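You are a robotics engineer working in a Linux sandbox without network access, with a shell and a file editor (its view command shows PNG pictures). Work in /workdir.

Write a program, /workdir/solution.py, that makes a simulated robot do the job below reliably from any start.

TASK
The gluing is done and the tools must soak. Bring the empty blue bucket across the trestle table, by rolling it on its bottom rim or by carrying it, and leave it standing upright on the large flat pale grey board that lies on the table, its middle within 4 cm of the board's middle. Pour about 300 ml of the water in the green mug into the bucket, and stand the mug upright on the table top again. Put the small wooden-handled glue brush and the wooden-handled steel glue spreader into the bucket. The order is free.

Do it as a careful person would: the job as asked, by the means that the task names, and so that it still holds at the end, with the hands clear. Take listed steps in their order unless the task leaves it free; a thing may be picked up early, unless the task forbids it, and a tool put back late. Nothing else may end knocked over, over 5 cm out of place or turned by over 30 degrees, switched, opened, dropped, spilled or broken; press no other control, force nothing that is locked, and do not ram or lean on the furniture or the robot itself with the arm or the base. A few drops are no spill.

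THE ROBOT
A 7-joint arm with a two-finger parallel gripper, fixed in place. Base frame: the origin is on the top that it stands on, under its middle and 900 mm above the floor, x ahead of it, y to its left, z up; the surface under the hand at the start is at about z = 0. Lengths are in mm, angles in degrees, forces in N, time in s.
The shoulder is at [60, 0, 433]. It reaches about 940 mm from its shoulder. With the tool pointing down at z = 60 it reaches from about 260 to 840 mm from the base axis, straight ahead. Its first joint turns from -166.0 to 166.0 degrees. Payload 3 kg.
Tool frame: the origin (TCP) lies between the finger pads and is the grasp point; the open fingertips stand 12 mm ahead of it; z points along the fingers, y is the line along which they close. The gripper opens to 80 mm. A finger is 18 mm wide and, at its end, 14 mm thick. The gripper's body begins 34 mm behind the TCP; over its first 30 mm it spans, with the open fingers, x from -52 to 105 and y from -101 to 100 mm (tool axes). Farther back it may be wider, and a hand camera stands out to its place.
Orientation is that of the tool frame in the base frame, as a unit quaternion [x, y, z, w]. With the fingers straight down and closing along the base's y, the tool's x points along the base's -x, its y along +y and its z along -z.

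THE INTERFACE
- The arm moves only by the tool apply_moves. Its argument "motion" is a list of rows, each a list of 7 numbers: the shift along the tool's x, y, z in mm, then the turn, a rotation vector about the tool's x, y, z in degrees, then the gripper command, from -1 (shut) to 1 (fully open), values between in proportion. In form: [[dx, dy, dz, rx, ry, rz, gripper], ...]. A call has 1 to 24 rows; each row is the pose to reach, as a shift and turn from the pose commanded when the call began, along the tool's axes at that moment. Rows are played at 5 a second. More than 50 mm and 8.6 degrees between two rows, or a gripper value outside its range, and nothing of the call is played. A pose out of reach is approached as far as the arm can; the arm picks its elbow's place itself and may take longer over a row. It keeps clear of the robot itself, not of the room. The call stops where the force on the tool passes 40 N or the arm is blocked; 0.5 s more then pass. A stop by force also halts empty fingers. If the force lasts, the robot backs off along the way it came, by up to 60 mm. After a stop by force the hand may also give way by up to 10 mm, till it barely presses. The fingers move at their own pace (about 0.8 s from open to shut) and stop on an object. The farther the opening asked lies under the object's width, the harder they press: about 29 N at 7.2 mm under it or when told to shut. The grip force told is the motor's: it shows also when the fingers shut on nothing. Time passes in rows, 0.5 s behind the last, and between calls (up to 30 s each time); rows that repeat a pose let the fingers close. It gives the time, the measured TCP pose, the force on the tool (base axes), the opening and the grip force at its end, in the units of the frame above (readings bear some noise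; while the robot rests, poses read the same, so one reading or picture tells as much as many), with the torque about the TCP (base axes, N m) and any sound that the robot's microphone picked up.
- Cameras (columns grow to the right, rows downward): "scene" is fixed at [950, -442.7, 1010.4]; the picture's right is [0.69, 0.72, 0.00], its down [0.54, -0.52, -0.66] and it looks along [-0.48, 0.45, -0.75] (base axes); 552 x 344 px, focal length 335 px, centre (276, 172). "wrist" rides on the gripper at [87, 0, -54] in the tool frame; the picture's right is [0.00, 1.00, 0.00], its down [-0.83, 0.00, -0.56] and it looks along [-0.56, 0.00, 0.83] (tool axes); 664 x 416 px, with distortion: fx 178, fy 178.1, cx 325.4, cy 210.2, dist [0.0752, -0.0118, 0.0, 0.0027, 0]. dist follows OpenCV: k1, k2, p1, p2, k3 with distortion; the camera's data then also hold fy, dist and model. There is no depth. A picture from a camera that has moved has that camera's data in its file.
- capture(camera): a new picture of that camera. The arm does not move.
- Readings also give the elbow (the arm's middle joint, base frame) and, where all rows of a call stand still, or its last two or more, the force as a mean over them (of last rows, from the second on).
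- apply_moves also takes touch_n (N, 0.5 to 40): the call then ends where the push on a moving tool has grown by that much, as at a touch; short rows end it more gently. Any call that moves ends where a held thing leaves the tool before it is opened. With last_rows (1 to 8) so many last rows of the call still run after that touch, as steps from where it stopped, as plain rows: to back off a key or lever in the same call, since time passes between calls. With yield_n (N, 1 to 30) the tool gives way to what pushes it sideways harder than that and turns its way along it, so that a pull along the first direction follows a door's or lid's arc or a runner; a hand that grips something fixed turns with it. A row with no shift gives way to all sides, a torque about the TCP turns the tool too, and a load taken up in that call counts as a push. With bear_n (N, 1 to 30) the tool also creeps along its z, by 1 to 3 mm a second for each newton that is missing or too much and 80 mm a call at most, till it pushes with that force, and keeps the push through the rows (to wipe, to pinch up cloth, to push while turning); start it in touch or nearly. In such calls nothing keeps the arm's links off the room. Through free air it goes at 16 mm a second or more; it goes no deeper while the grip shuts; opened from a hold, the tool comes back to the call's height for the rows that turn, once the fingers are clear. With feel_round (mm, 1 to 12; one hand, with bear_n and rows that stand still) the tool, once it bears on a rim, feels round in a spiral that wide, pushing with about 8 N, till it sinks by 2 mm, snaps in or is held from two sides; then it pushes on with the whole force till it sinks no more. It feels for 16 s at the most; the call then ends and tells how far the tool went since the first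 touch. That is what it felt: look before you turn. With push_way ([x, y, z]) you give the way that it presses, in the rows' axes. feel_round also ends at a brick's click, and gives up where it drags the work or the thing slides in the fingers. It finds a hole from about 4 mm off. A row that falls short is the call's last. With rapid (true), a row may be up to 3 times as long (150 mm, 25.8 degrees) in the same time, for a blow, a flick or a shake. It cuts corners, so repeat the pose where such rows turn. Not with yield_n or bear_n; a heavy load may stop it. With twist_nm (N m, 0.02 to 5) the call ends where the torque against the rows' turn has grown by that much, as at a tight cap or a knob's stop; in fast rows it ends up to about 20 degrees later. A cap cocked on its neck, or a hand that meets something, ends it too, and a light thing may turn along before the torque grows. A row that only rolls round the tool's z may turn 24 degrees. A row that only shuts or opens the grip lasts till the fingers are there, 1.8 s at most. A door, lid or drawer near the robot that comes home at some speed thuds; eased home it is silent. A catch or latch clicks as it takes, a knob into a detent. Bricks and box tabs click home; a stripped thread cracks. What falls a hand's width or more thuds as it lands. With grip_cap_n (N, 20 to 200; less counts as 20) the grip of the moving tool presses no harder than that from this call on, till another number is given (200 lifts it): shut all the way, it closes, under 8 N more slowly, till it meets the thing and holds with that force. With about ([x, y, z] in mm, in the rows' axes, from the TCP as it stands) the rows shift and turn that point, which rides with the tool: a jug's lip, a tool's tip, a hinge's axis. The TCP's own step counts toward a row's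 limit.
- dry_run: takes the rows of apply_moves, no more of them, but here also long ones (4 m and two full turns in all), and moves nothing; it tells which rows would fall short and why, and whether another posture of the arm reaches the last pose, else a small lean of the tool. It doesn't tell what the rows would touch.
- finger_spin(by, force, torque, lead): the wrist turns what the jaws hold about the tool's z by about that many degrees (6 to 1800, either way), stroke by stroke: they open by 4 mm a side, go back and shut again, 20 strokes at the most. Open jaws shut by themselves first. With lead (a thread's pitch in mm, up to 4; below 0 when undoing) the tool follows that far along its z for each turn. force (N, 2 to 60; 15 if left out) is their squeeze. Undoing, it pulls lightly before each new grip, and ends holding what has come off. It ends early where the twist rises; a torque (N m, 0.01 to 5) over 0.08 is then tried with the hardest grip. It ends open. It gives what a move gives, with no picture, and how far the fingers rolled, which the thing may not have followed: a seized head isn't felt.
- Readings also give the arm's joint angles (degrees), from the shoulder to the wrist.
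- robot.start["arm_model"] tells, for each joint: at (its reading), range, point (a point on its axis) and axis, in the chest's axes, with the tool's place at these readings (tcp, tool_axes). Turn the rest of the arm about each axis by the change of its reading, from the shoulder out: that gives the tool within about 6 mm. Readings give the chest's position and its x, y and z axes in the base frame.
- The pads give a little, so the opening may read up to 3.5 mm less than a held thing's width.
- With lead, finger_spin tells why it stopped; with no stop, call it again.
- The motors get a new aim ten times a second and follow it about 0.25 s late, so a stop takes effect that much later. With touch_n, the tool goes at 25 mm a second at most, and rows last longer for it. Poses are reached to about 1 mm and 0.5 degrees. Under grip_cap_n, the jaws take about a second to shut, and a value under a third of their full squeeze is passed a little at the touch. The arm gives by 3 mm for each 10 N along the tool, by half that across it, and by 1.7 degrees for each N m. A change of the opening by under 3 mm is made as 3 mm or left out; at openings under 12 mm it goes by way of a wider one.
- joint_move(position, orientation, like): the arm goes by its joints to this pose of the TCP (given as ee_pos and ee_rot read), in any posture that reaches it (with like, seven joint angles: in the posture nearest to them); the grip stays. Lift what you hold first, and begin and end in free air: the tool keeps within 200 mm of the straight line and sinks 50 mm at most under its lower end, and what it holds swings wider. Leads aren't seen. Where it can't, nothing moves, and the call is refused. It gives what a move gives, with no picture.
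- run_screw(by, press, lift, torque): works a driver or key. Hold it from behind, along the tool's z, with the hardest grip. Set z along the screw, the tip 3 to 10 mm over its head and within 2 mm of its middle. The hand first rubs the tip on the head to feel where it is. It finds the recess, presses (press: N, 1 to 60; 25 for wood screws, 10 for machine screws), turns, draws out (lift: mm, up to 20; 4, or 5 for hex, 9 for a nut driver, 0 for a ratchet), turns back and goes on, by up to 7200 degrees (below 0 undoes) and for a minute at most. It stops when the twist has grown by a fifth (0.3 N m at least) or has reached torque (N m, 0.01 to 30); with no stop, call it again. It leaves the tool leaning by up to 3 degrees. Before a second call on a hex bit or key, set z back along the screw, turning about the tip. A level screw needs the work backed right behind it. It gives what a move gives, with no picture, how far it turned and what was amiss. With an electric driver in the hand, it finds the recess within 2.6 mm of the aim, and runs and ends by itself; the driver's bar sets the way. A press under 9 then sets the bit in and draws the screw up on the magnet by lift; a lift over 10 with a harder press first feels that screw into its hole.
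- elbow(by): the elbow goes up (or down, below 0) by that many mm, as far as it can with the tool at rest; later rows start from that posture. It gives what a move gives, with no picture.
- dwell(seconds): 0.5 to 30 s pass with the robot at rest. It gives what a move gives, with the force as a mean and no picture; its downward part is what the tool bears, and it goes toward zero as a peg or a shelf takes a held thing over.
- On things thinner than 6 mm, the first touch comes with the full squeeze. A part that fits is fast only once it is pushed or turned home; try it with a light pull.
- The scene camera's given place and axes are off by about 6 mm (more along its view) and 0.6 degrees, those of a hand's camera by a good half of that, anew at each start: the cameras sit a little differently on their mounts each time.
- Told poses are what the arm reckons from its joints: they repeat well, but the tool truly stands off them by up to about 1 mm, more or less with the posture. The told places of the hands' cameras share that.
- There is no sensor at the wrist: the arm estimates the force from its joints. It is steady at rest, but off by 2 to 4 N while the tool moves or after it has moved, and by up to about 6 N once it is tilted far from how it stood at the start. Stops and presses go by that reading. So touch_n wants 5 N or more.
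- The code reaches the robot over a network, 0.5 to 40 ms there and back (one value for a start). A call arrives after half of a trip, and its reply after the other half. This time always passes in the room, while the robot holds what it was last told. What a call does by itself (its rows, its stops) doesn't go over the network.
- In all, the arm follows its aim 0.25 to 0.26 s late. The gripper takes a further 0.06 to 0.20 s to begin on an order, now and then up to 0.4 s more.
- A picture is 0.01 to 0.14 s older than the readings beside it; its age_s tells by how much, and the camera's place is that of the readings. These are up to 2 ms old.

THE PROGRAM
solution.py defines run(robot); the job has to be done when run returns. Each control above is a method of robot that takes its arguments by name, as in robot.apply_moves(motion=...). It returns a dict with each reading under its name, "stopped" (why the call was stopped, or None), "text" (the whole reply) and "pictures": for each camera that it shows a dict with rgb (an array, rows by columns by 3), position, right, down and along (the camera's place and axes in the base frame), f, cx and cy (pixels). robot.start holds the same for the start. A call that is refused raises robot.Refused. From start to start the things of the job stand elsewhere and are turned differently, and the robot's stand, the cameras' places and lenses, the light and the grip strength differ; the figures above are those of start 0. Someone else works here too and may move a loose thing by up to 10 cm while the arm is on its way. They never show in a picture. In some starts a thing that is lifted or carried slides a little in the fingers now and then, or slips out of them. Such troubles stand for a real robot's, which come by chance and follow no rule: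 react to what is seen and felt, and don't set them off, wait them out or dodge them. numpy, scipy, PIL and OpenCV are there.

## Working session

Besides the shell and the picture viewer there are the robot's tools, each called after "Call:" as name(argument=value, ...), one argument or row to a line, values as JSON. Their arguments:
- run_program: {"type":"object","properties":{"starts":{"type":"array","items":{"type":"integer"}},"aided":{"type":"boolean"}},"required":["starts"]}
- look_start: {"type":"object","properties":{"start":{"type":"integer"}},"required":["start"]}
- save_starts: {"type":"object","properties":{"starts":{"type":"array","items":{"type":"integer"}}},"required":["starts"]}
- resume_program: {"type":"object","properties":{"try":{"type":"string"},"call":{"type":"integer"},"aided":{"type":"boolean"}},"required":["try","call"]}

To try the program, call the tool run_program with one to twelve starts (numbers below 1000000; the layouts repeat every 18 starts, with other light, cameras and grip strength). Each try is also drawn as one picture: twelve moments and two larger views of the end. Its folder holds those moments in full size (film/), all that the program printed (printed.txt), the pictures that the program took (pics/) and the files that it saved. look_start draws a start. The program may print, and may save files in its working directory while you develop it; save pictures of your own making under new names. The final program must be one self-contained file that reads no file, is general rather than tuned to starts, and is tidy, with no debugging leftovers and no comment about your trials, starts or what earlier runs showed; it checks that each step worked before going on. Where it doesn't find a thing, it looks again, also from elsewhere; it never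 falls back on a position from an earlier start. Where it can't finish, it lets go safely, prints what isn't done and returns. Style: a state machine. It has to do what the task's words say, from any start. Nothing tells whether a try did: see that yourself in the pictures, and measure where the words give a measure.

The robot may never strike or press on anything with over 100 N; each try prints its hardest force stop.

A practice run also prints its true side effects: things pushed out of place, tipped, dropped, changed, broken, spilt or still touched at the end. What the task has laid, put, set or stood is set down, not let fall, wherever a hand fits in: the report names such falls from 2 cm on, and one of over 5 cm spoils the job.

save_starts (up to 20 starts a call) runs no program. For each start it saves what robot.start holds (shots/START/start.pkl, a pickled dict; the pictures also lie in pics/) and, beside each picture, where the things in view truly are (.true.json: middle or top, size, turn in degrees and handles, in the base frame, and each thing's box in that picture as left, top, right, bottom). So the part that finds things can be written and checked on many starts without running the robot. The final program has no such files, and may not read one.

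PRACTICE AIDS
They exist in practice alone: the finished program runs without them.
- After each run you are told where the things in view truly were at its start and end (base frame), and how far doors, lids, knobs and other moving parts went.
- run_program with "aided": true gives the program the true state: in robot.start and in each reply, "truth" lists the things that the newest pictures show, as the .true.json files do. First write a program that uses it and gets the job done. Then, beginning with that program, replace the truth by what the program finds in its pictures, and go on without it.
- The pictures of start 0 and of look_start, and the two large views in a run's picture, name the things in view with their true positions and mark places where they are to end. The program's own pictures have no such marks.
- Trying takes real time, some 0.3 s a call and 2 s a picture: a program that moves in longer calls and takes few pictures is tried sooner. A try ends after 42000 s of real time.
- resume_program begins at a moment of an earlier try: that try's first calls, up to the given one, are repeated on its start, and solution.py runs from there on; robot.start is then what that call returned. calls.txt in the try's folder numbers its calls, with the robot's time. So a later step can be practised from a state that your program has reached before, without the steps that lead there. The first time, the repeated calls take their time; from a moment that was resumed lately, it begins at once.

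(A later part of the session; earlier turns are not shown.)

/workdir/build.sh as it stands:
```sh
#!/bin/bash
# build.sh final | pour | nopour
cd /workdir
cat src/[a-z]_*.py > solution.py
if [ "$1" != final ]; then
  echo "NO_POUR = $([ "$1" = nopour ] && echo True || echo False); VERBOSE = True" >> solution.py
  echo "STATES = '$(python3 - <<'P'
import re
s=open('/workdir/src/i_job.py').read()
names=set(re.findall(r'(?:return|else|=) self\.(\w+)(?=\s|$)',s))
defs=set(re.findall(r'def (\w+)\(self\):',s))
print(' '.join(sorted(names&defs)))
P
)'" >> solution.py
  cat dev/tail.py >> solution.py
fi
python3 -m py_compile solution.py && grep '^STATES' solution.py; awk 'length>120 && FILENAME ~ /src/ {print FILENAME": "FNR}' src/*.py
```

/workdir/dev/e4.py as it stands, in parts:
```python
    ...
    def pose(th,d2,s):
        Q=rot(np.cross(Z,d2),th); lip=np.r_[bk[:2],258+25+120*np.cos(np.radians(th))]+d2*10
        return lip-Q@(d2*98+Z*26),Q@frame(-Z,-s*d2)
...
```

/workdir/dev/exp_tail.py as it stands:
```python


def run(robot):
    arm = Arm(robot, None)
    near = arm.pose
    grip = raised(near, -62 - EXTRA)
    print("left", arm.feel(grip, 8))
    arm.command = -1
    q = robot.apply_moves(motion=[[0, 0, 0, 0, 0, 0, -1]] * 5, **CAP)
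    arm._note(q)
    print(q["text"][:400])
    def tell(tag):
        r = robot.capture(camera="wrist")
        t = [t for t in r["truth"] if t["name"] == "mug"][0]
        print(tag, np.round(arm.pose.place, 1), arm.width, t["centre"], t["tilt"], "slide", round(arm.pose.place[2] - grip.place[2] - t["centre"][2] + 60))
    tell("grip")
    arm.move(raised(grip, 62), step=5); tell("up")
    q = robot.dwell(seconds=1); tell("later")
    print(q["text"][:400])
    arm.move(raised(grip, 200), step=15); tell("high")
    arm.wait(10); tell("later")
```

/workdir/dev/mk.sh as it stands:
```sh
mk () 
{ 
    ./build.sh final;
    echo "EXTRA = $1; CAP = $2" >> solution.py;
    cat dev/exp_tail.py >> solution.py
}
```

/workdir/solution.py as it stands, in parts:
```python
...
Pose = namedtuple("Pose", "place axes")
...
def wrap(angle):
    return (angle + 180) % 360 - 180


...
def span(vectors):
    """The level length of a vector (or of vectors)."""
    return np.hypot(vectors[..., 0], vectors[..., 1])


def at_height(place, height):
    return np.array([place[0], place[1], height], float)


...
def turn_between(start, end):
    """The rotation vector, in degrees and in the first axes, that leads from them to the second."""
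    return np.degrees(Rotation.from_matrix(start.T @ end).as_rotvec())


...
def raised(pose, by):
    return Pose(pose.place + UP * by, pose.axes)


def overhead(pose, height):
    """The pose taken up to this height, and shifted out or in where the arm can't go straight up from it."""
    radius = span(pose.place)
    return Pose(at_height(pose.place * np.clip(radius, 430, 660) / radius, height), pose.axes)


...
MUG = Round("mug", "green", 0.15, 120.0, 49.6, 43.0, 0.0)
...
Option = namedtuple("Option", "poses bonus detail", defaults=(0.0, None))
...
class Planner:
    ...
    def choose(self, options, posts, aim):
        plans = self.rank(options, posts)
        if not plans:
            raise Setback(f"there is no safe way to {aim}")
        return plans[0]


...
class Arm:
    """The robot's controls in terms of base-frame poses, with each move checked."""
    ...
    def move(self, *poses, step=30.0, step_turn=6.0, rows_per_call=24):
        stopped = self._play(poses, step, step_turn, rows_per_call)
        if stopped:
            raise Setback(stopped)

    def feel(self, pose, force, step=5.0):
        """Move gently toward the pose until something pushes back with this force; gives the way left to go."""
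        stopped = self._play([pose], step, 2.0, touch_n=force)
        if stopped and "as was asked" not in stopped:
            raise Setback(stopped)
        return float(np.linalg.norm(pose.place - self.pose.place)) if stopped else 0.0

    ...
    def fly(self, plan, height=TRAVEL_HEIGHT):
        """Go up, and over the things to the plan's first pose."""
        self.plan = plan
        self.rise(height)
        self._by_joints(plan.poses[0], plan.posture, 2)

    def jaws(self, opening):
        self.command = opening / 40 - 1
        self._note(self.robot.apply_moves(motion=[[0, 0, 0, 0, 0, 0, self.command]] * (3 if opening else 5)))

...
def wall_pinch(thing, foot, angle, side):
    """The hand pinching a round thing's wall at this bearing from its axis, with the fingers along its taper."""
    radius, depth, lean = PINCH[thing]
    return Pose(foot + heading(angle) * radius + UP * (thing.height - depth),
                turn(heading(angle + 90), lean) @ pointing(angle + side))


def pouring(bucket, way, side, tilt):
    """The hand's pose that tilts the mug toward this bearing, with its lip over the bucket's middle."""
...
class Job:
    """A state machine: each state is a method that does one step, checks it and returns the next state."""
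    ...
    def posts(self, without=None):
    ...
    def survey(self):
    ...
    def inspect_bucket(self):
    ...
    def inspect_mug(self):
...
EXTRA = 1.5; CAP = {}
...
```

Call:
resume_program(
  try="017_start106",
  call=60,
  aided=true,
)

```text
start 106: the program ran to its end; ended at 151 s after 11 calls; force stops 0; side effects: mug is still touched; picture: runs/023_start106/film.png
truly, at the start (base frame, mm): washing bucket middle [132.0, -412.0, 125.0], turned -162.0 degrees; board offcut middle [403.0, 239.0, 4.0], turned 86.0 degrees; mug middle [374.0, -246.0, 60.0], turned 177.0 degrees; trestle table top [294.0, -263.0, 0.0], turned -172.0 degrees; glue brush middle [645.0, -557.0, 8.0], turned -114.0 degrees; glue spreader middle [605.0, -318.0, 9.0], turned -119.0 degrees
truly, at the end (base frame, mm): washing bucket middle [395.0, 240.0, 133.0], turned -59.0 degrees; board offcut middle [403.0, 239.0, 4.0], turned 86.0 degrees; mug middle [373.0, -247.0, 261.0], turned 179.0 degrees; trestle table top [294.0, -263.0, 0.0], turned -172.0 degrees; glue brush middle [645.0, -557.0, 8.0], turned -114.0 degrees; glue spreader middle [605.0, -318.0, 9.0], turned -119.0 degrees; teak lipping middle [500.0, -73.0, 6.0], turned -168.0 degrees; cup hinge middle [510.0, -537.0, 7.0], turned -72.0 degrees
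left 0.0
time_s: 133.5
ee_pos: [366.5, -288.9, 92.6]
ee_rot: [-0.131, 0.991, 0.031, -0.003]
contact_force: [0.6, -0.5, 1.0]
mean force: [0.38, -0.97, 1.09]
ft_torque: [-0.07, -0.11, -0.05]
gripper_width: 3.2
gripper_force: 39.4
joint angles: [-41.2, 27.4, -0.4, 145.9, 12.6, 9.9, -69.1]
elbow: [223.7, -144.0, 675.9]
joints allow a turn about the tool's z of: [230.0, -200.0]
chest position: [0.0, -0.1, 433.0
grip [ 366.5 -288.9   92.6] 3.2 [373.0, -245.0, 60.0] 0 slide 0
up [ 365.8 -290.   154.4] 3.2 [372.0, -246.0, 122.0] 0 slide 0
later [ 365.8 -290.   154.4] 3.2 [372.0, -246.0, 122.0] 0 slide 0
time_s: 138.2
ee_pos: [365.8, -290.2, 154.3]
ee_rot: [-0.131, 0.991, 0.033, -0.005]
contact_force: [1.1, -0.7, -2.7]
mean force: [0.99, -0.71, -2.76]
ft_torque: [-0.23, 0.05, -0.16]
gripper_width: 3.2
gripper_force: 39.6
joint angles: [-38.8, 15.8, -3.8, 148.9, 9.3, 18.8, -66.3]
elbow: [185.0, -107.9, 714.9]
chest position: [0.0, -0.1, 433.0]
chest axes: [[1.0, 0.0, -0.0001], [0.0, 1.0, 0.0], [0.0
high [ 365.7 -290.2  292.7] 3.2 [372.0, -247.0, 260.0] 0 slide 0
later [ 365.9 -290.2  293.2] 3.2 [373.0, -247.0, 261.0] 0 slide 0
```

```bash
cd /workdir && source dev/mk.sh && mk -2 '{}' && sed -i 's/^    print(q\["text"\].*$//' solution.py && tail -1 solution.py
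```

```text
    arm.wait(10); tell("later")
```

Call:
resume_program(
  try="017_start106",
  call=60,
  aided=true,
)

```text
start 106: the program ran to its end; ended at 151 s after 11 calls; force stops 0; side effects: mug is still touched; picture: runs/024_start106/film.png
truly, at the start (base frame, mm): washing bucket middle [132.0, -412.0, 125.0], turned -162.0 degrees; board offcut middle [403.0, 239.0, 4.0], turned 86.0 degrees; mug middle [374.0, -246.0, 60.0], turned 177.0 degrees; trestle table top [294.0, -263.0, 0.0], turned -172.0 degrees; glue brush middle [645.0, -557.0, 8.0], turned -114.0 degrees; glue spreader middle [605.0, -318.0, 9.0], turned -119.0 degrees
truly, at the end (base frame, mm): washing bucket middle [395.0, 240.0, 133.0], turned -59.0 degrees; board offcut middle [403.0, 239.0, 4.0], turned 86.0 degrees; mug middle [372.0, -246.0, 260.0], turned 180.0 degrees; trestle table top [294.0, -263.0, 0.0], turned -172.0 degrees; glue brush middle [645.0, -557.0, 8.0], turned -114.0 degrees; glue spreader middle [605.0, -318.0, 9.0], turned -119.0 degrees; teak lipping middle [500.0, -73.0, 6.0], turned -168.0 degrees; cup hinge middle [510.0, -537.0, 7.0], turned -72.0 degrees
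left 0.0
grip [ 365.8 -288.8   96.3] 2.9 [372.0, -245.0, 60.0] 0 slide 0
up [ 367.5 -290.   158.4] 2.9 [373.0, -246.0, 122.0] 0 slide 0
later [ 367.5 -290.   158.4] 2.9 [373.0, -246.0, 122.0] 0 slide 0
high [ 365.  -290.1  295.9] 2.9 [371.0, -246.0, 260.0] 0 slide 0
later [ 365.3 -290.1  295.8] 2.9 [372.0, -246.0, 260.0] 0 slide 0
```

```bash
cd /workdir && sed -i '/print(q\["text"\]/d' dev/exp_tail.py && source dev/mk.sh && mk 0 '{}' && tail -1 solution.py
```

```text
    arm.wait(10); tell("later")
```

Call:
resume_program(
  try="017_start106",
  call=60,
  aided=true,
)

```text
start 106: the program ran to its end; ended at 151 s after 11 calls; force stops 0; side effects: mug is still touched; picture: runs/025_start106/film.png
truly, at the start (base frame, mm): washing bucket middle [132.0, -412.0, 125.0], turned -162.0 degrees; board offcut middle [403.0, 239.0, 4.0], turned 86.0 degrees; mug middle [374.0, -246.0, 60.0], turned 177.0 degrees; trestle table top [294.0, -263.0, 0.0], turned -172.0 degrees; glue brush middle [645.0, -557.0, 8.0], turned -114.0 degrees; glue spreader middle [605.0, -318.0, 9.0], turned -119.0 degrees
truly, at the end (base frame, mm): washing bucket middle [395.0, 240.0, 133.0], turned -59.0 degrees; board offcut middle [403.0, 239.0, 4.0], turned 86.0 degrees; mug middle [373.0, -245.0, 260.0], turned 180.0 degrees; trestle table top [294.0, -263.0, 0.0], turned -172.0 degrees; glue brush middle [645.0, -557.0, 8.0], turned -114.0 degrees; glue spreader middle [605.0, -318.0, 9.0], turned -119.0 degrees; teak lipping middle [500.0, -73.0, 6.0], turned -168.0 degrees; cup hinge middle [510.0, -537.0, 7.0], turned -72.0 degrees
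left 0.0
grip [ 366.  -288.8   93.9] 2.9 [372.0, -245.0, 60.0] 0 slide 0
up [ 366.3 -290.5  156.7] 2.9 [373.0, -247.0, 123.0] 0 slide 0
later [ 366.3 -290.5  156.7] 2.9 [373.0, -247.0, 123.0] 0 slide 0
high [ 366.3 -289.2  293.6] 2.9 [373.0, -245.0, 260.0] 1 slide -1
later [ 366.4 -289.2  293.9] 2.9 [373.0, -245.0, 260.0] 1 slide 0
```

```bash
cd /workdir && tail -22 solution.py && ls runs | tail -12 && for r in 018 021 025; do echo == $r; tail -9 runs/${r}_start106/calls.txt | cut -c1-200; done
```

```text
def run(robot):
    Job(robot).run()
EXTRA = 0; CAP = {}


def run(robot):
    arm = Arm(robot, None)
    near = arm.pose
    grip = raised(near, -62 - EXTRA)
    print("left", arm.feel(grip, 8))
    arm.command = -1
    q = robot.apply_moves(motion=[[0, 0, 0, 0, 0, 0, -1]] * 5, **CAP)
    arm._note(q)
    def tell(tag):
        r = robot.capture(camera="wrist")
        t = [t for t in r["truth"] if t["name"] == "mug"][0]
        print(tag, np.round(arm.pose.place, 1), arm.width, t["centre"], t["tilt"], "slide", round(arm.pose.place[2] - grip.place[2] - t["centre"][2] + 60))
    tell("grip")
    arm.move(raised(grip, 62), step=5); tell("up")
    q = robot.dwell(seconds=1); tell("later")
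    arm.move(raised(grip, 200), step=15); tell("high")
    arm.wait(10); tell("later")
017_start105
017_start106
017_start107
017_start108
018_start106
019_start106
020_start106
021_start106
022_start106
023_start106
024_start106
025_start106
== 018
59 128.5 s apply_moves
60 128.5 s capture
61 131.6 s apply_moves
62 133.5 s apply_moves
63 133.5 s capture
64 136.7 s apply_moves
65 136.7 s capture
66 138.2 s dwell
67 138.2 s capture
== 021
59 128.5 s apply_moves
60 128.5 s capture
61 131.6 s apply_moves
62 133.5 s apply_moves
63 133.5 s capture
64 136.7 s apply_moves
65 136.7 s capture
66 138.2 s dwell
67 138.2 s capture
== 025
63 133.3 s capture
64 136.4 s apply_moves
65 136.4 s capture
66 137.9 s dwell
67 137.9 s capture
68 140.6 s apply_moves
69 140.6 s capture
70 151.1 s dwell
71 151.1 s capture
```

```bash
cd /workdir && cat > dev/exp_tail.py <<'E'


def run(robot):
    arm = Arm(robot, None)
    near = arm.pose
    def truth():
        r = robot.capture(camera="wrist")
        return [t for t in r["truth"] if t["name"] == "mug"][0]
    home = np.array(truth()["centre"], float)
    now = home
    for extra in EXTRA:
        shift = at_height(now - home, 0)
        top = Pose(near.place + shift, near.axes)
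        grip = raised(top, -62 - extra)
        arm.move(top, step=15)
        left = arm.feel(grip, 8)
        arm.jaws(0)
        w0, p0 = arm.width, arm.pose.place.copy()
        try:
            arm.move(raised(grip, 62), step=5)
        except Setback as s:
            print("stop", s)
        t = truth()
        print(extra, "left", round(left, 1), np.round(p0, 1), w0, arm.width, t["centre"], t["tilt"],
              "slide", round(arm.pose.place[2] - p0[2] - t["centre"][2] + 60), flush=True)
        arm.feel(raised(grip, -5), 9, step=3)
        arm.jaws(36)
        arm.move(top, step=15)
        t = truth()
        now = np.array(t["centre"], float)
        if t["tilt"] > 5:
            break
E
source dev/mk.sh && mk '[0, 4, 0, 4, 0, 4, 0, 4, 0, 4, 0, 4, 0, 4, 0, 4]' '{}' && python3 -m py_compile solution.py
```

```text
(no output)
```

Call:
resume_program(
  try="017_start106",
  call=60,
  aided=true,
)

```text
start 106: the program ran to its end; ended at 402 s after 145 calls; force stops 0; side effects: spilled 25 ml or g; something was spilt; picture: runs/026_start106/film.png
truly, at the start (base frame, mm): washing bucket middle [132.0, -412.0, 125.0], turned -162.0 degrees; board offcut middle [403.0, 239.0, 4.0], turned 86.0 degrees; mug middle [374.0, -246.0, 60.0], turned 177.0 degrees; trestle table top [294.0, -263.0, 0.0], turned -172.0 degrees; glue brush middle [645.0, -557.0, 8.0], turned -114.0 degrees; glue spreader middle [605.0, -318.0, 9.0], turned -119.0 degrees
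truly, at the end (base frame, mm): washing bucket middle [395.0, 240.0, 133.0], turned -59.0 degrees; board offcut middle [403.0, 239.0, 4.0], turned 86.0 degrees; mug middle [371.0, -233.0, 60.0], turned -180.0 degrees; trestle table top [294.0, -263.0, 0.0], turned -172.0 degrees; glue brush middle [645.0, -557.0, 8.0], turned -114.0 degrees; glue spreader middle [605.0, -318.0, 9.0], turned -119.0 degrees; teak lipping middle [500.0, -73.0, 6.0], turned -168.0 degrees; cup hinge middle [510.0, -537.0, 7.0], turned -72.0 degrees
0 left 0.0 [ 366.7 -289.9   94.1] 3.2 3.2 [372.0, -246.0, 123.0] 0 slide 0
4 left 0.0 [ 365.5 -289.6   91.1] 2.9 2.9 [372.0, -245.0, 121.0] 1 slide -1
0 left 0.0 [ 365.8 -288.9   94.2] 2.9 2.9 [372.0, -244.0, 123.0] 0 slide 0
4 left 0.0 [ 366.3 -287.2   89.5] 2.9 2.9 [371.0, -243.0, 123.0] 0 slide 0
0 left 0.0 [ 363.8 -288.    93.9] 2.9 2.9 [372.0, -243.0, 123.0] 1 slide 0
4 left 0.0 [ 365.5 -286.9   90.5] 2.9 2.9 [372.0, -242.0, 122.0] 1 slide 0
0 left 0.0 [ 365.5 -286.8   94.2] 2.9 2.9 [372.0, -243.0, 123.0] 1 slide -1
4 left 0.0 [ 364.5 -287.1   90.6] 2.9 2.9 [372.0, -242.0, 122.0] 1 slide -1
0 left 0.0 [ 364.9 -284.9   94. ] 2.9 2.9 [372.0, -241.0, 123.0] 1 slide -1
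4 left 0.0 [ 364.  -284.    90.7] 2.9 2.9 [372.0, -240.0, 121.0] 0 slide 0
0 left 0.0 [ 365.6 -283.5   94. ] 2.9 2.9 [372.0, -239.0, 123.0] 1 slide -1
4 left 0.0 [ 365.2 -282.6   90.2] 2.9 2.9 [372.0, -238.0, 123.0] 0 slide -1
0 left 0.0 [ 364.  -282.2   94.4] 2.9 3.8 [376.0, -246.0, 82.0] 11 slide 40
4 left 0.0 [ 366.2 -278.    90.1] 2.9 2.9 [371.0, -235.0, 122.0] 1 slide 0
0 left 0.0 [ 364.2 -279.1   94. ] 2.9 2.9 [371.0, -234.0, 123.0] 1 slide -1
4 left 0.0 [ 365.  -276.8   90.1] 2.9 2.9 [372.0, -234.0, 123.0] 1 slide 0
```

```bash
cd /workdir && cat > dev/exp_tail.py <<'E'


def run(robot):
    job = Job(robot)
    arm = job.arm
    job.survey(); job.inspect_bucket(); job.inspect_mug()
    options = []
    for angle, side in product(range(0, 360, 15), (90, -90)):
        if 45 < abs(wrap(angle - job.mug_handle)) < 120:
            grip = wall_pinch(MUG, job.mug, angle, side)
            options.append(Option([overhead(grip, 400), raised(grip, 62), grip]))
    plan = job.planner.choose(options, job.posts(without=MUG), "grip")
    arm.fly(plan)
    arm.jaws(36)
    near = plan.poses[1]
    arm.move(near, step=20)
    def truth():
        r = robot.capture(camera="wrist")
        return [t for t in r["truth"] if t["name"] == "mug"][0]
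    home = np.array(truth()["centre"], float)
    now = home
    out = []
    log = open("log.txt", "w")
    for extra in EXTRA:
        shift = at_height(now - home, 0)
        top = Pose(near.place + shift, near.axes)
        grip = raised(top, -62 - extra)
        if span(top.place - arm.pose.place) > 3:
            arm.move(top, step=15)
        arm.move(raised(grip, 45), step=15)
        left = arm.feel(grip, 8)
        arm.jaws(0)
        w0, p0 = arm.width, arm.pose.place.copy()
        try:
            arm.move(raised(grip, 62), step=5)
        except Setback as s:
            print("stop", s)
        t = truth()
        slide = round(arm.pose.place[2] - p0[2] - t["centre"][2] + 60)
        print(extra, "left", round(left, 1), np.round(p0, 1), w0, arm.width, t["centre"], t["tilt"], "slide", slide, file=log, flush=True)
        out.append(f"{120 - p0[2]:.1f}:{slide}")
        arm.move(raised(grip, 10 + max(0, slide)), step=8)
        arm.feel(raised(grip, -5), 9, step=3)
        arm.jaws(36)
        arm.move(raised(top, -10), step=15)
        t = truth()
        now = np.array(t["centre"], float)
        if t["tilt"] > 5:
            break
    print(round(job.water), " ".join(out))
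E
source dev/mk.sh && mk '[4, 0, -0.5, -4] * 4' '{}' && python3 -m py_compile solution.py
```

```text
(no output)
```

Call:
run_program(
  starts=[100,101,102,103,104,105,106,107],
  aided=true,
)

```text
start 100: the program ran to its end; ended at 300 s after 210 calls; force stops 0; side effects: none; picture: runs/027_start100/film.png
truly, at the start (base frame, mm): washing bucket middle [359.0, -64.0, 125.0], turned -178.0 degrees; board offcut middle [85.0, 381.0, 4.0], turned -47.0 degrees; mug middle [497.0, 182.0, 60.0], turned -163.0 degrees; trestle table top [359.0, 58.0, 0.0], turned -127.0 degrees; glue brush middle [869.0, 80.0, 8.0], turned -29.0 degrees; glue spreader middle [649.0, 252.0, 9.0], turned -35.0 degrees
truly, at the end (base frame, mm): washing bucket middle [359.0, -64.0, 125.0], turned -178.0 degrees; board offcut middle [85.0, 381.0, 4.0], turned -47.0 degrees; mug middle [523.0, 259.0, 60.0], turned -150.0 degrees; trestle table top [359.0, 58.0, 0.0], turned -127.0 degrees; glue brush middle [869.0, 80.0, 8.0], turned -29.0 degrees; glue spreader middle [649.0, 252.0, 9.0], turned -35.0 degrees; teak lipping middle [369.0, 338.0, 6.0], turned -123.0 degrees; washing bucket handle middle [356.0, 36.0, 93.0], turned to 131.6 degrees (shut -132.0, open 132.0); cup hinge middle [705.0, 17.0, 7.0], turned -27.0 degrees
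truly, parts that move: washing bucket handle turns from -132 (shut) to 132 (open) degrees: 131.6 at the start, 131.6 to 131.6 on the way, 131.6 at the end
430 30.2:1 26.2:1 25.6:0 22.2:0 29.8:-1 25.8:0 25.2:0 21.8:0 29.9:0 25.5:-1 25.7:0 22.5:22 30.1:0 26.3:0 25.1:0 22.6:0

start 101: the program ran to its end; ended at 292 s after 198 calls; force stops 0; side effects: none; picture: runs/027_start101/film.png
truly, at the start (base frame, mm): washing bucket middle [378.0, -192.0, 125.0], turned -45.0 degrees; board offcut middle [61.0, 399.0, 4.0], turned 142.0 degrees; mug middle [443.0, 157.0, 60.0], turned -175.0 degrees; trestle table top [359.0, 58.0, 0.0], turned -127.0 degrees; glue brush middle [868.0, 81.0, 8.0], turned 137.0 degrees; glue spreader middle [598.0, 244.0, 9.0], turned -31.0 degrees
truly, at the end (base frame, mm): washing bucket middle [378.0, -192.0, 125.0], turned -45.0 degrees; board offcut middle [61.0, 399.0, 4.0], turned 142.0 degrees; mug middle [484.0, 220.0, 60.0], turned -165.0 degrees; trestle table top [359.0, 58.0, 0.0], turned -127.0 degrees; glue brush middle [868.0, 81.0, 8.0], turned 137.0 degrees; glue spreader middle [598.0, 244.0, 9.0], turned -31.0 degrees; teak lipping middle [369.0, 338.0, 6.0], turned -123.0 degrees; cup hinge middle [705.0, 17.0, 7.0], turned -27.0 degrees
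403 30.6:0 26.3:0 25.7:1 22.3:0 29.7:1 25.4:0 25.0:0 21.8:0 30.0:0 26.7:-1 25.2:-1 22.5:0 30.3:0 25.4:-1 25.2:-1 22.8:0

start 102: the program ran to its end; ended at 290 s after 199 calls; force stops 0; side effects: none; picture: runs/027_start102/film.png
truly, at the start (base frame, mm): washing bucket middle [387.0, -180.0, 125.0], turned -44.0 degrees; board offcut middle [32.0, 429.0, 4.0], turned 160.0 degrees; mug middle [327.0, 85.0, 60.0], turned 161.0 degrees; trestle table top [324.0, 93.0, 0.0], turned -127.0 degrees; glue brush middle [808.0, 67.0, 8.0], turned -51.0 degrees; glue spreader middle [548.0, 236.0, 9.0], turned -77.0 degrees; glue jar lid middle [708.0, -253.0, 197.0], turned -145.0 degrees
truly, at the end (base frame, mm): washing bucket middle [387.0, -180.0, 125.0], turned -44.0 degrees; board offcut middle [32.0, 429.0, 4.0], turned 160.0 degrees; mug middle [375.0, 114.0, 60.0], turned 165.0 degrees; trestle table top [324.0, 93.0, 0.0], turned -127.0 degrees; glue brush middle [808.0, 67.0, 8.0], turned -51.0 degrees; glue spreader middle [548.0, 236.0, 9.0], turned -77.0 degrees; teak lipping middle [334.0, 373.0, 6.0], turned -123.0 degrees; cup hinge middle [669.0, 52.0, 7.0], turned -27.0 degrees; washing bucket handle middle [317.0, -252.0, 93.0], turned to 131.6 degrees (shut -132.0, open 132.0)
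truly, parts that move: washing bucket handle turns from -132 (shut) to 132 (open) degrees: 131.6 at the start, 131.6 to 131.6 on the way, 131.6 at the end
418 29.6:0 25.9:0 26.3:0 22.3:-1 30.3:0 26.0:-1 25.1:0 21.5:0 30.3:0 25.9:0 25.3:0 22.4:0 29.5:0 25.8:0 25.4:0 22.2:0

start 103: the program ran to its end; ended at 294 s after 199 calls; force stops 0; side effects: none; picture: runs/027_start103/film.png
truly, at the start (base frame, mm): washing bucket middle [279.0, -325.0, 125.0], turned -169.0 degrees; board offcut middle [444.0, 376.0, 4.0], turned 86.0 degrees; mug middle [337.0, -86.0, 60.0], turned 86.0 degrees; trestle table top [295.0, -113.0, 0.0], turned -172.0 degrees; glue brush middle [680.0, -524.0, 8.0], turned 92.0 degrees; glue spreader middle [580.0, -83.0, 9.0], turned -158.0 degrees; glue jar lid middle [321.0, -629.0, 197.0], turned 170.0 degrees
truly, at the end (base frame, mm): washing bucket middle [279.0, -325.0, 125.0], turned -169.0 degrees; board offcut middle [444.0, 376.0, 4.0], turned 86.0 degrees; mug middle [415.0, -109.0, 60.0], turned 90.0 degrees; glue brush middle [680.0, -524.0, 8.0], turned 92.0 degrees; glue spreader middle [580.0, -83.0, 9.0], turned -158.0 degrees; teak lipping middle [500.0, 77.0, 6.0], turned -168.0 degrees; washing bucket handle middle [259.0, -227.0, 93.0], turned to 131.6 degrees (shut -132.0, open 132.0); cup hinge middle [510.0, -387.0, 7.0], turned -72.0 degrees
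truly, parts that move: washing bucket handle turns from -132 (shut) to 132 (open) degrees: 131.6 at the start, 131.6 to 131.6 on the way, 131.6 at the end
418 30.0:-1 26.4:-1 24.9:-1 22.5:0 29.1:0 26.2:0 25.6:0 22.2:0 30.0:0 26.2:0 25.9:0 21.9:0 30.3:0 26.3:-1 26.0:0 22.4:0

start 104: the program ran to its end; ended at 290 s after 199 calls; force stops 0; side effects: none; picture: runs/027_start104/film.png
truly, at the start (base frame, mm): washing bucket middle [334.0, -213.0, 125.0], turned -54.0 degrees; board offcut middle [94.0, 375.0, 4.0], turned -59.0 degrees; mug middle [457.0, 164.0, 60.0], turned 102.0 degrees; trestle table top [324.0, 22.0, 0.0], turned -127.0 degrees; glue brush middle [764.0, 41.0, 8.0], turned -52.0 degrees; glue spreader middle [614.0, 217.0, 9.0], turned -35.0 degrees
truly, at the end (base frame, mm): washing bucket middle [334.0, -213.0, 125.0], turned -54.0 degrees; board offcut middle [94.0, 375.0, 4.0], turned -59.0 degrees; mug middle [523.0, 198.0, 60.0], turned 105.0 degrees; trestle table top [324.0, 22.0, 0.0], turned -127.0 degrees; glue brush middle [764.0, 41.0, 8.0], turned -52.0 degrees; glue spreader middle [625.0, 229.0, 9.0], turned -42.0 degrees; teak lipping middle [334.0, 302.0, 6.0], turned -123.0 degrees; cup hinge middle [669.0, -19.0, 7.0], turned -27.0 degrees
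truly, parts that move: washing bucket handle turns from -132 (shut) to 132 (open) degrees: 131.6 at the start, 131.6 to 131.6 on the way, 131.6 at the end
409 30.0:-1 26.5:0 25.8:-1 21.7:0 29.9:0 26.1:0 25.1:-1 21.6:0 30.6:0 26.2:0 25.9:0 21.5:0 29.8:0 25.8:0 25.8:0 21.9:0

start 105: the program ran to its end; ended at 287 s after 196 calls; force stops 0; side effects: none; picture: runs/027_start105/film.png
truly, at the start (base frame, mm): washing bucket middle [362.0, -238.0, 125.0], turned 169.0 degrees; board offcut middle [-1.0, 377.0, 4.0], turned -34.0 degrees; mug middle [436.0, 207.0, 60.0], turned 52.0 degrees; trestle table top [359.0, 58.0, 0.0], turned -127.0 degrees; glue brush middle [846.0, 67.0, 8.0], turned -75.0 degrees; glue spreader middle [587.0, 280.0, 9.0], turned -47.0 degrees
truly, at the end (base frame, mm): washing bucket middle [362.0, -238.0, 125.0], turned 169.0 degrees; board offcut middle [-1.0, 377.0, 4.0], turned -34.0 degrees; mug middle [384.0, 232.0, 60.0], turned 45.0 degrees; trestle table top [359.0, 58.0, 0.0], turned -127.0 degrees; glue brush middle [846.0, 67.0, 8.0], turned -75.0 degrees; glue spreader middle [587.0, 280.0, 9.0], turned -47.0 degrees; teak lipping middle [369.0, 338.0, 6.0], turned -123.0 degrees; washing bucket handle middle [381.0, -140.0, 93.0], turned to 131.6 degrees (shut -132.0, open 132.0); cup hinge middle [705.0, 17.0, 7.0], turned -27.0 degrees
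truly, parts that move: washing bucket handle turns from -132 (shut) to 132 (open) degrees: 131.6 at the start, 131.6 to 131.6 on the way, 131.6 at the end
400 30.3:0 26.7:0 25.1:-1 21.9:0 30.0:-1 25.5:0 25.6:0 21.9:-1 30.1:0 25.8:0 25.3:-1 21.9:0 29.6:0 25.9:0 25.9:-1 21.4:0

start 106: the program ran to its end; ended at 285 s after 198 calls; force stops 0; side effects: spilled 5 ml or g; something was spilt; picture: runs/027_start106/film.png
truly, at the start (base frame, mm): washing bucket middle [132.0, -412.0, 125.0], turned -162.0 degrees; board offcut middle [403.0, 239.0, 4.0], turned 86.0 degrees; mug middle [374.0, -246.0, 60.0], turned 177.0 degrees; trestle table top [294.0, -263.0, 0.0], turned -172.0 degrees; glue brush middle [645.0, -557.0, 8.0], turned -114.0 degrees; glue spreader middle [605.0, -318.0, 9.0], turned -119.0 degrees
truly, at the end (base frame, mm): washing bucket middle [132.0, -412.0, 125.0], turned -162.0 degrees; board offcut middle [403.0, 239.0, 4.0], turned 86.0 degrees; mug middle [419.0, -309.0, 60.0], turned 165.0 degrees; trestle table top [294.0, -263.0, 0.0], turned -172.0 degrees; glue brush middle [645.0, -557.0, 8.0], turned -114.0 degrees; glue spreader middle [605.0, -318.0, 9.0], turned -119.0 degrees; cup hinge middle [510.0, -537.0, 7.0], turned -72.0 degrees; teak lipping middle [500.0, -73.0, 6.0], turned -168.0 degrees; cup hinge middle [486.0, -696.0, 7.0], turned -162.0 degrees
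truly, parts that move: washing bucket handle turns from -132 (shut) to 132 (open) degrees: 131.6 at the start, 131.6 to 131.6 on the way, 131.6 at the end
400 30.0:0 25.9:0 25.7:0 21.3:-1 29.4:0 25.9:39 25.2:-1 22.8:0 29.3:13 26.6:0 25.2:18 22.9:-1 30.0:0 25.7:0 26.3:0 22.6:0

start 107: the program ran to its end; ended at 278 s after 184 calls; force stops 0; side effects: none; picture: runs/027_start107/film.png
truly, at the start (base frame, mm): washing bucket middle [395.0, -180.0, 125.0], turned 149.0 degrees; board offcut middle [180.0, 319.0, 4.0], turned -34.0 degrees; mug middle [487.0, 123.0, 60.0], turned 21.0 degrees; trestle table top [430.0, -13.0, 0.0], turned -127.0 degrees; glue brush middle [924.0, 25.0, 8.0], turned -18.0 degrees; glue spreader middle [679.0, 104.0, 9.0], turned -140.0 degrees
truly, at the end (base frame, mm): washing bucket middle [395.0, -180.0, 125.0], turned 149.0 degrees; board offcut middle [180.0, 319.0, 4.0], turned -34.0 degrees; mug middle [490.0, 131.0, 60.0], turned 23.0 degrees; trestle table top [430.0, -13.0, 0.0], turned -127.0 degrees; glue brush middle [924.0, 25.0, 8.0], turned -18.0 degrees; glue spreader middle [679.0, 104.0, 9.0], turned -140.0 degrees; teak lipping middle [440.0, 267.0, 6.0], turned -123.0 degrees; washing bucket handle middle [447.0, -95.0, 93.0], turned to 131.6 degrees (shut -132.0, open 132.0); cup hinge middle [775.0, -54.0, 7.0], turned -27.0 degrees
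truly, parts that move: washing bucket handle turns from -132 (shut) to 132 (open) degrees: 131.6 at the start, 131.6 to 131.6 on the way, 131.6 at the end
397 30.0:0 26.5:1 25.1:-1 21.6:0 30.1:-1 25.6:0 26.0:0 21.7:0 29.9:0 25.5:0 25.8:0 21.4:0 29.8:0 25.9:0 26.0:0 22.2:-1
```

```bash
cd /workdir && ./build.sh final && diff solution.py dev/final_v1.py && cat runs/017_start105/printed.txt && sed -n '55,135p' runs/017_start105/calls.txt | awk '{printf "%s:%s:%s  ", $1,$2,$4} END {print ""}' && ls runs/017_start105 runs/017_start105/pics | head -120 | tr '\n' ' '; cat dev/pics.py dev/mont.py | head -60
```

```text
Setback in pour: the arm fell short of its aim
Done: the bucket is 6 mm from the board's middle and holds about 292 ml and both tools.
55:120.2:apply_moves  56:120.3:capture  57:123.0:apply_moves  58:124.5:joint_move  59:126.0:apply_moves  60:129.3:apply_moves  61:129.3:capture  62:132.8:apply_moves  63:134.7:apply_moves  64:134.7:capture  65:137.9:apply_moves  66:137.9:capture  67:143.4:apply_moves  68:148.7:apply_moves  69:150.2:apply_moves  70:150.2:capture  71:155.1:apply_moves  72:156.6:apply_moves  73:158.1:apply_moves  74:159.6:apply_moves  75:161.1:apply_moves  76:162.7:apply_moves  77:164.5:apply_moves  78:166.7:apply_moves  79:169.1:apply_moves  80:170.0:apply_moves  81:170.7:apply_moves  82:172.2:dwell  83:173.8:dwell  84:175.3:dwell  85:176.0:apply_moves  86:180.1:apply_moves  87:183.8:apply_moves  88:186.3:dwell  89:192.0:apply_moves  90:197.3:apply_moves  91:202.6:apply_moves  92:203.5:apply_moves  93:209.0:apply_moves  94:210.3:apply_moves  95:211.8:apply_moves  96:214.1:apply_moves  97:217.2:joint_move  98:218.7:apply_moves  99:218.8:capture  100:221.1:apply_moves  101:221.2:capture  102:224.0:apply_moves  103:225.7:joint_move  104:227.2:apply_moves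  105:230.5:apply_moves  106:230.5:capture  107:233.9:apply_moves  108:235.8:apply_moves  109:235.8:capture  110:239.0:apply_moves  111:239.0:capture  112:244.5:apply_moves  113:249.8:apply_moves  114:254.9:apply_moves  115:254.9:capture  116:261.5:apply_moves  117:263.5:apply_moves  118:265.0:apply_moves  119:267.0:apply_moves  120:269.0:apply_moves  121:271.3:apply_moves  122:272.0:apply_moves  123:272.7:apply_moves  124:273.8:dwell  125:279.1:apply_moves  126:284.4:apply_moves  127:289.7:apply_moves  128:295.0:apply_moves  129:296.1:apply_moves  130:300.2:apply_moves  131:305.6:apply_moves  132:307.1:apply_moves  133:308.6:apply_moves  134:309.8:apply_moves  135:312.1:apply_moves  
runs/017_start105: calls.txt film film.png pics printed.txt solution.py  runs/017_start105/pics: 000_scene.json 000_scene.png 000_wrist.json 000_wrist.png 003_wrist.json 003_wrist.png 006_wrist.json 006_wrist.png 008_wrist.json 008_wrist.png 009_scene.json 009_scene.png 012_wrist.json 012_wrist.png 014_wrist.json 014_wrist.png 017_wrist.json 017_wrist.png 020_wrist.json 020_wrist.png 022_wrist.json 022_wrist.png 027_wrist.json 027_wrist.png 031_wrist.json 031_wrist.png 035_wrist.json 035_wrist.png 052_wrist.json 052_wrist.png 055_wrist.json 055_wrist.png 057_wrist.json 057_wrist.png 058_scene.json 058_scene.png 060_wrist.json 060_wrist.png 063_wrist.json 063_wrist.png 065_wrist.json 065_wrist.png 069_wrist.json 069_wrist.png 071_wrist.json 071_wrist.png 077_wrist.json 077_wrist.png 081_wrist.json 081_wrist.png 083_wrist.json 083_wrist.png 088_wrist.json 088_wrist.png 123_wrist.json 123_wrist.png 126_wrist.json 126_wrist.png 131_wrist.json 131_wrist.png 135_wrist.json 135_wrist.png 137_wrist.json 137_wrist.png 142_wrist.json 142_wrist.png 169_wrist.json 169_wrist.png 171_wrist.json 171_wrist.png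 173_wrist.json 173_wrist.png 174_scene.json 174_scene.png 176_wrist.json 176_wrist.png 179_wrist.json 179_wrist.png 182_wrist.json 182_wrist.png 186_wrist.json 186_wrist.png 188_wrist.json 188_wrist.png 190_wrist.json 190_wrist.png 191_scene.json 191_scene.png 193_wrist.json 193_wrist.png 198_wrist.json 198_wrist.png 200_wrist.json 200_wrist.png 204_wrist.json 204_wrist.png 217_wrist.json 217_wrist.png 219_wrist.json 219_wrist.png 222_wrist.json 222_wrist.png 223_scene.json 223_scene.png 225_wrist.json 225_wrist.png 229_wrist.json 229_wrist.png 231_wrist.json 231_wrist.png 236_wrist.json import sys; sys.path.insert(0,'/tmp')
from data import *
from mont import mont
S=run_shots(sys.argv[1]); mont([S[int(k)]['file'] for k in sys.argv[4:]],'/tmp/m.png',int(sys.argv[2]),float(sys.argv[3]))
import sys
from PIL import Image
def mont(files,out,cols,scale=1):
    ims=[Image.open(f).convert('RGB') for f in files]
    w=int(max(i.width for i in ims)*scale);h=int(max(i.height for i in ims)*scale)
    rows=(len(ims)+cols-1)//cols
    M=Image.new('RGB',(w*cols,h*rows))
    for k,i in enumerate(ims):
        M.paste(i.resize((int(i.width*scale),int(i.height*scale)),Image.LANCZOS),((k%cols)*w,(k//cols)*h))
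    M.save(out)
if __name__=='__main__':
    mont(sys.argv[4:],sys.argv[1],int(sys.argv[2]),float(sys.argv[3]))
```

```bash
cd /workdir && sed -n '136,215p' runs/017_start105/calls.txt | awk '{printf "%s:%s:%s  ", $1,$2,$4} END {print ""}'; ls runs/017_start105/film; grep -l dry_run dev/*.py runs/*/calls.txt | head
```

```text
136:313.6:apply_moves  137:317.7:joint_move  138:317.8:capture  139:320.2:joint_move  140:320.2:capture  141:323.1:joint_move  142:323.1:capture  143:323.9:capture  144:326.7:joint_move  145:326.8:capture  146:338.5:joint_move  147:339.6:apply_moves  148:339.6:capture  149:341.9:apply_moves  150:342.0:capture  151:344.3:apply_moves  152:345.4:apply_moves  153:347.3:joint_move  154:347.3:capture  155:349.9:joint_move  156:349.9:capture  157:352.8:joint_move  158:352.8:capture  159:353.6:capture  160:356.4:joint_move  161:356.4:capture  162:369.9:joint_move  163:371.4:apply_moves  164:374.7:apply_moves  165:374.7:capture  166:377.4:apply_moves  167:377.4:capture  168:378.4:apply_moves  169:380.3:apply_moves  170:382.2:apply_moves  171:382.2:capture  172:385.1:apply_moves  173:389.6:apply_moves  174:393.3:joint_move  175:396.4:apply_moves  176:399.9:apply_moves  177:402.7:apply_moves  178:404.0:apply_moves  179:405.6:apply_moves  180:408.3:apply_moves  181:409.8:apply_moves  182:412.6:joint_move  183:412.6:capture  184:415.6:joint_move  185:415.7:capture  186:418.5:joint_move  187:418.5:capture  188:419.1:capture  189:423.9:joint_move  190:423.9:capture  191:432.8:joint_move  192:434.3:apply_moves  193:437.2:apply_moves  194:437.2:capture  195:439.6:apply_moves  196:439.6:capture  197:440.4:apply_moves  198:442.4:apply_moves  199:444.3:apply_moves  200:444.3:capture  201:447.3:apply_moves  202:450.4:apply_moves  203:452.9:joint_move  204:452.9:capture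  205:457.1:joint_move  206:457.2:capture  207:460.1:apply_moves  208:465.5:apply_moves  209:467.8:apply_moves  210:468.6:apply_moves  211:470.3:apply_moves  212:475.6:apply_moves  213:476.9:apply_moves  214:478.4:apply_moves  215:483.5:joint_move  
00_0s.png
01_24s.png
02_65s.png
03_86s.png
04_116s.png
05_155s.png
06_209s.png
07_263s.png
08_324s.png
09_396s.png
10_489s.png
11_559s.png
dev/e2.py
runs/003_start13/calls.txt
```

View /workdir/runs/017_start105/film.png

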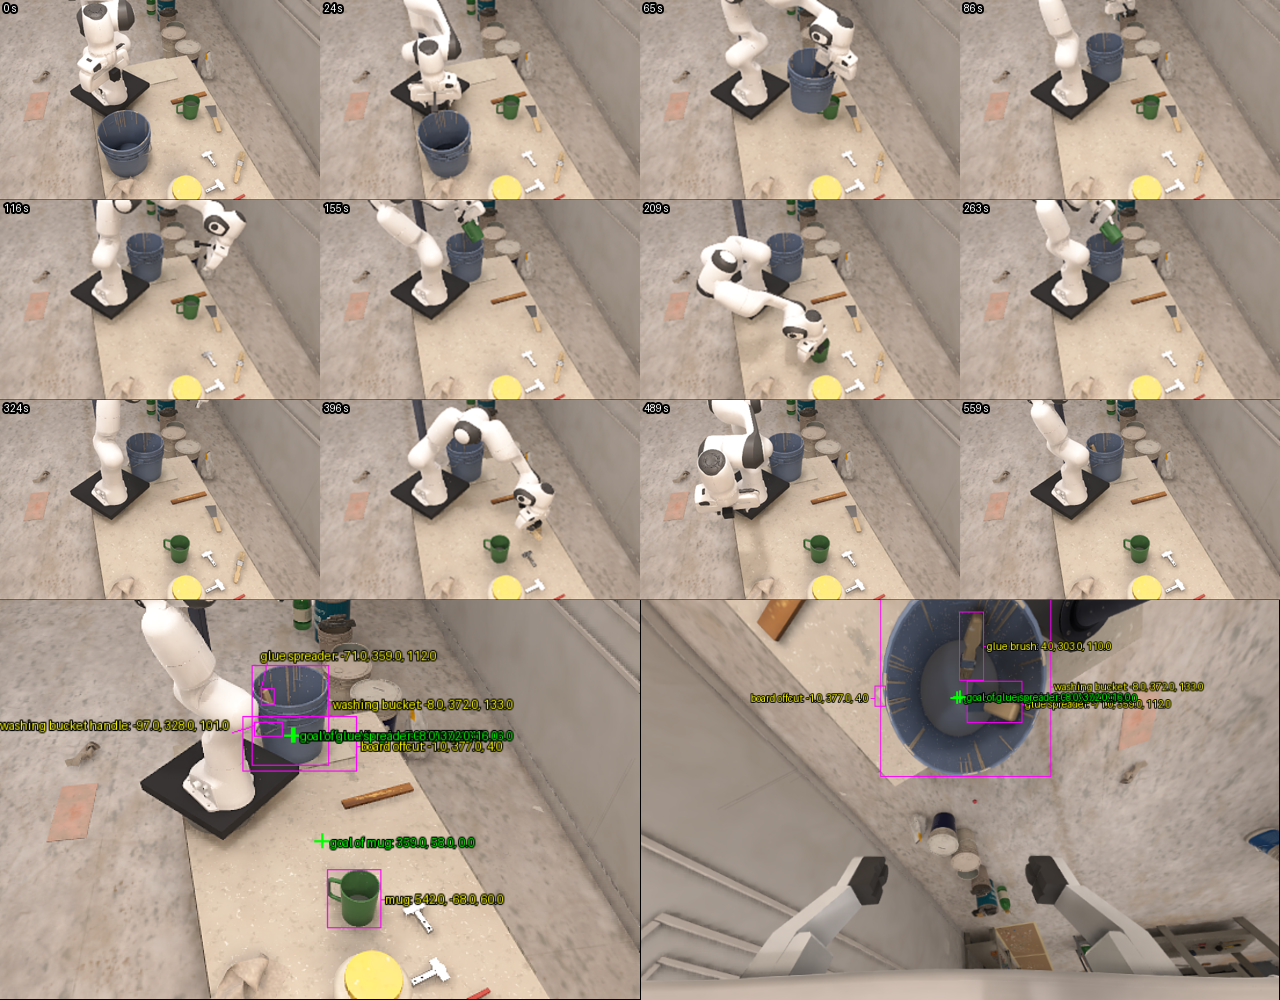

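```bash
cd /workdir && grep -n -A3 dry_run dev/e2.py | head -20; grep -i -n -B1 -A6 "short\|reach" runs/003_start13/printed.txt | head -50; cat runs/017_start105/pics/088_wrist.json | head -c 900
```

```text
41:    o=robot.dry_run(motion=rows); print(o)
42-    prev=0
43-    for th in (25,35,45,55,65):
44-        a.path([pose(t) for t in range(prev+1,th+1)]); prev=th; o=a.take(robot.dwell(seconds=3)); a.log('pour%d'%th); a.cap(); a.cap('scene'); print(a.thing('mug'),a.thing('washing bucket'))
14-over t 65.2 p [377.6 461.3 381. ] z [ 0.001  0.003 -1.   ] w 4.2 gf 23.6 F [-1.4 -0.1 -4.6] T [ 0.14 -0.06  0.02] q [132.1  53.7 -93.5 115.8  55.6  77.5 -21.1] stop None
15:{'stopped': None, 'text': 'every row is in reach', 'every row is in reach': '', 'truth': [{'name': 'washing bucket', 'centre': [448.0, 379.0, 133.0], 'size': [240.0, 240.0, 250.0], 'yaw': -76.0, 'tilt': 0, 'foot_top_z': [8.0, 258.0]}, {'name': 'board offcut', 'centre': [444.0, 376.0, 4.0], 'size': [250.0, 360.0, 8.0], 'yaw': 86.0, 'tilt': 0, 'foot_top_z': [0.0, 8.0]}, {'name': 'mug', 'centre': [423.0, 416.0, 316.0], 'size': [143.0, 100.0, 120.0], 'yaw': 141.0, 'tilt': 4, 'foot_top_z': [250.0, 381.0]}, {'name': 'trestle table', 'top': [295.0, -113.0, 0.0], 'size': [740.0, 1200.0], 'yaw': -172.0}, {'name': 'glue brush', 'centre': [680.0, -524.0, 8.0], 'size': [200.0, 30.0, 15.0], 'yaw': 92.0, 'tilt': 0, 'foot_top_z': [0.0, 15.0]}, {'name': 'glue spreader', 'centre': [580.0, -83.0, 9.0], 'size': [210.0, 70.0, 18.0], 'yaw': -158.0, 'tilt': 0, 'foot_top_z': [0.0, 18.0]}], 'pictures': {}}
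16-pour25 t 74.9 p [378.4 460.1 411.6] z [-0.266  0.319 -0.91 ] w 4.2 gf 23.0 F [-1.  -0.2 -6.3] T [ 0.22 -0.01 -0.33] q [128.9  39.5 -94.2 117.7  64.9  82.  -27.9] stop None
17-{'name': 'mug', 'centre': [403.0, 439.0, 326.0], 'size': [143.0, 100.0, 120.0], 'yaw': 142.0, 'tilt': 28, 'foot_top_z': [236.0, 416.0]} {'name': 'washing bucket', 'centre': [448.0, 379.0, 133.0], 'size': [240.0, 240.0, 250.0], 'yaw': -76.0, 'tilt': 0, 'foot_top_z': [8.0, 258.0]}
18-pour35 t 81.1 p [383.2 455.8 418.5] z [-0.374  0.442 -0.815] w 4.2 gf 22.9 F [-1.3 -2.2 -5.2] T [ 0.18  0.01 -0.25] q [125.   34.1 -92.4 118.4  69.2  85.  -31.5] stop None
19-{'name': 'mug', 'centre': [397.0, 447.0, 329.0], 'size': [143.0, 100.0, 120.0], 'yaw': 143.0, 'tilt': 39, 'foot_top_z': [233.0, 425.0]} {'name': 'washing bucket', 'centre': [448.0, 379.0, 133.0], 'size': [240.0, 240.0, 250.0], 'yaw': -76.0, 'tilt': 0, 'foot_top_z': [8.0, 258.0]}
20-pour45 t 87.3 p [388.9 449.3 419.1] z [-0.461  0.537 -0.706] w 4.0 gf 22.8 F [-0.5  0.3 -4.5] T [-0.16  0.01 -0.07] q [119.2  29.1 -88.2 119.1  72.6  87.7 -35.3] stop None
21-{'name': 'mug', 'centre': [393.0, 453.0, 328.0], 'size': [143.0, 100.0, 120.0], 'yaw': 146.0, 'tilt': 48, 'foot_top_z': [229.0, 427.0]} {'name': 'washing bucket', 'centre': [448.0, 379.0, 133.0], 'size': [240.0, 240.0, 250.0], 'yaw': -76.0, 'tilt': 0, 'foot_top_z': [8.0, 258.0]}
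{"position": [87.5, 291.6, 475.2], "right": [-0.9957, -0.0705, 0.0606], "down": [-0.0245, 0.8281, 0.5601], "along": [-0.0896, 0.5561, -0.8262], "f": 178.0, "cx": 325.4, "cy": 210.2, "fy": 178.1, "dist": [0.0752, -0.0118, 0.0, 0.0027, 0], "model": "radial", "age_s": 0.052}
```

```bash
cd /workdir && cat > dev/exp_tail.py <<'E'


def run(robot):
    arm = Arm(robot, None)
    here = arm.pose
    bucket = np.array([-8.0, 372.0, 8.0])
    def off(ws):
        p = pouring(bucket, ws[0], ws[1], 0)
        return np.linalg.norm(p.place - here.place) + 3 * np.linalg.norm(turn_between(p.axes, here.axes))
    way, side = min(product(range(0, 360), (90, -90)), key=off)
    print("way", way, side, round(off((way, side)), 1), "q", arm.posture, "p", here.place)
    for swivel in (0, -15, 15, -30, 30, -60, 60, -90, 90):
        poses = [pouring(bucket, way + swivel * part, side, 0) for part in (0.25, 0.5, 0.75, 1)]
        poses += [pouring(bucket, way + swivel, side, t) for t in range(4, 81, 4)]
        motion = [[*(row.place - here.place) @ here.axes, *turn_between(here.axes, row.axes), -1] for row in poses]
        r = robot.dry_run(motion=np.array(motion).tolist())
        print(swivel, r["stopped"], r["text"][:330].replace("\n", " | "), [k for k in r if k not in ("text", "truth", "pictures", "stopped")][:3] if swivel == 0 else "")
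E
source dev/mk.sh && mk 0 '{}' && python3 -m py_compile solution.py
```

```text
(no output)
```

Call:
resume_program(
  try="017_start105",
  call=70,
)

```text
start 105: the program ran to its end; ended at 150 s after 9 calls; force stops 0; side effects: mug is still touched; picture: runs/028_start105/film.png
truly, at the start (base frame, mm): washing bucket middle [362.0, -238.0, 125.0], turned 169.0 degrees; board offcut middle [-1.0, 377.0, 4.0], turned -34.0 degrees; mug middle [436.0, 207.0, 60.0], turned 52.0 degrees; trestle table top [359.0, 58.0, 0.0], turned -127.0 degrees; glue brush middle [846.0, 67.0, 8.0], turned -75.0 degrees; glue spreader middle [587.0, 280.0, 9.0], turned -47.0 degrees
truly, at the end (base frame, mm): washing bucket middle [-8.0, 372.0, 133.0], turned -64.0 degrees; board offcut middle [-1.0, 377.0, 4.0], turned -34.0 degrees; mug middle [41.0, 357.0, 387.0], turned 113.0 degrees; trestle table top [359.0, 58.0, 0.0], turned -127.0 degrees; glue brush middle [846.0, 67.0, 8.0], turned -75.0 degrees; glue spreader middle [587.0, 280.0, 9.0], turned -47.0 degrees; washing bucket handle middle [-97.0, 328.0, 101.0], turned to 131.6 degrees (shut -132.0, open 132.0)
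truly, parts that move: washing bucket handle turns from -132 (shut) to 132 (open) degrees: 131.6 at the start, 131.6 to 131.6 on the way, 131.6 at the end
way 184 90 1.3 q [ 56.3 -32.6  27.5 148.3  19.8  63.7 -23.5] p [ 78.2 378.2 421.5]
0 None would fall short: row 22, 23, 24 (row 22: the arm would meet the robot's body; short by 7.0 mm and 4.0 degrees; another posture of the arm reaches the last pose) ['would fall short']
-15 None would fall short: row 23, 24 (row 23: the arm would meet the robot's body; short by 7.0 mm and 4.0 degrees; another posture of the arm reaches the last pose) 
15 None would fall short: row 22, 23, 24 (row 22: the arm would meet the robot's body; short by 7.0 mm and 4.0 degrees; no clear posture reaches the last pose from here; it does with the tool turned by [-1.0, 11.0, 10.0] degrees about the base axes) 
-30 None every row is in reach 
30 None every row is in reach 
-60 None every row is in reach 
60 None would fall short: row 24 (row 24: the arm would meet the robot's body; short by 8.0 mm and 4.0 degrees; no clear posture reaches the last pose from here; it does with the tool turned by [-14.0, 7.0, 0.0] degrees about the base axes) 
-90 None every row is in reach 
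90 None every row is in reach
```

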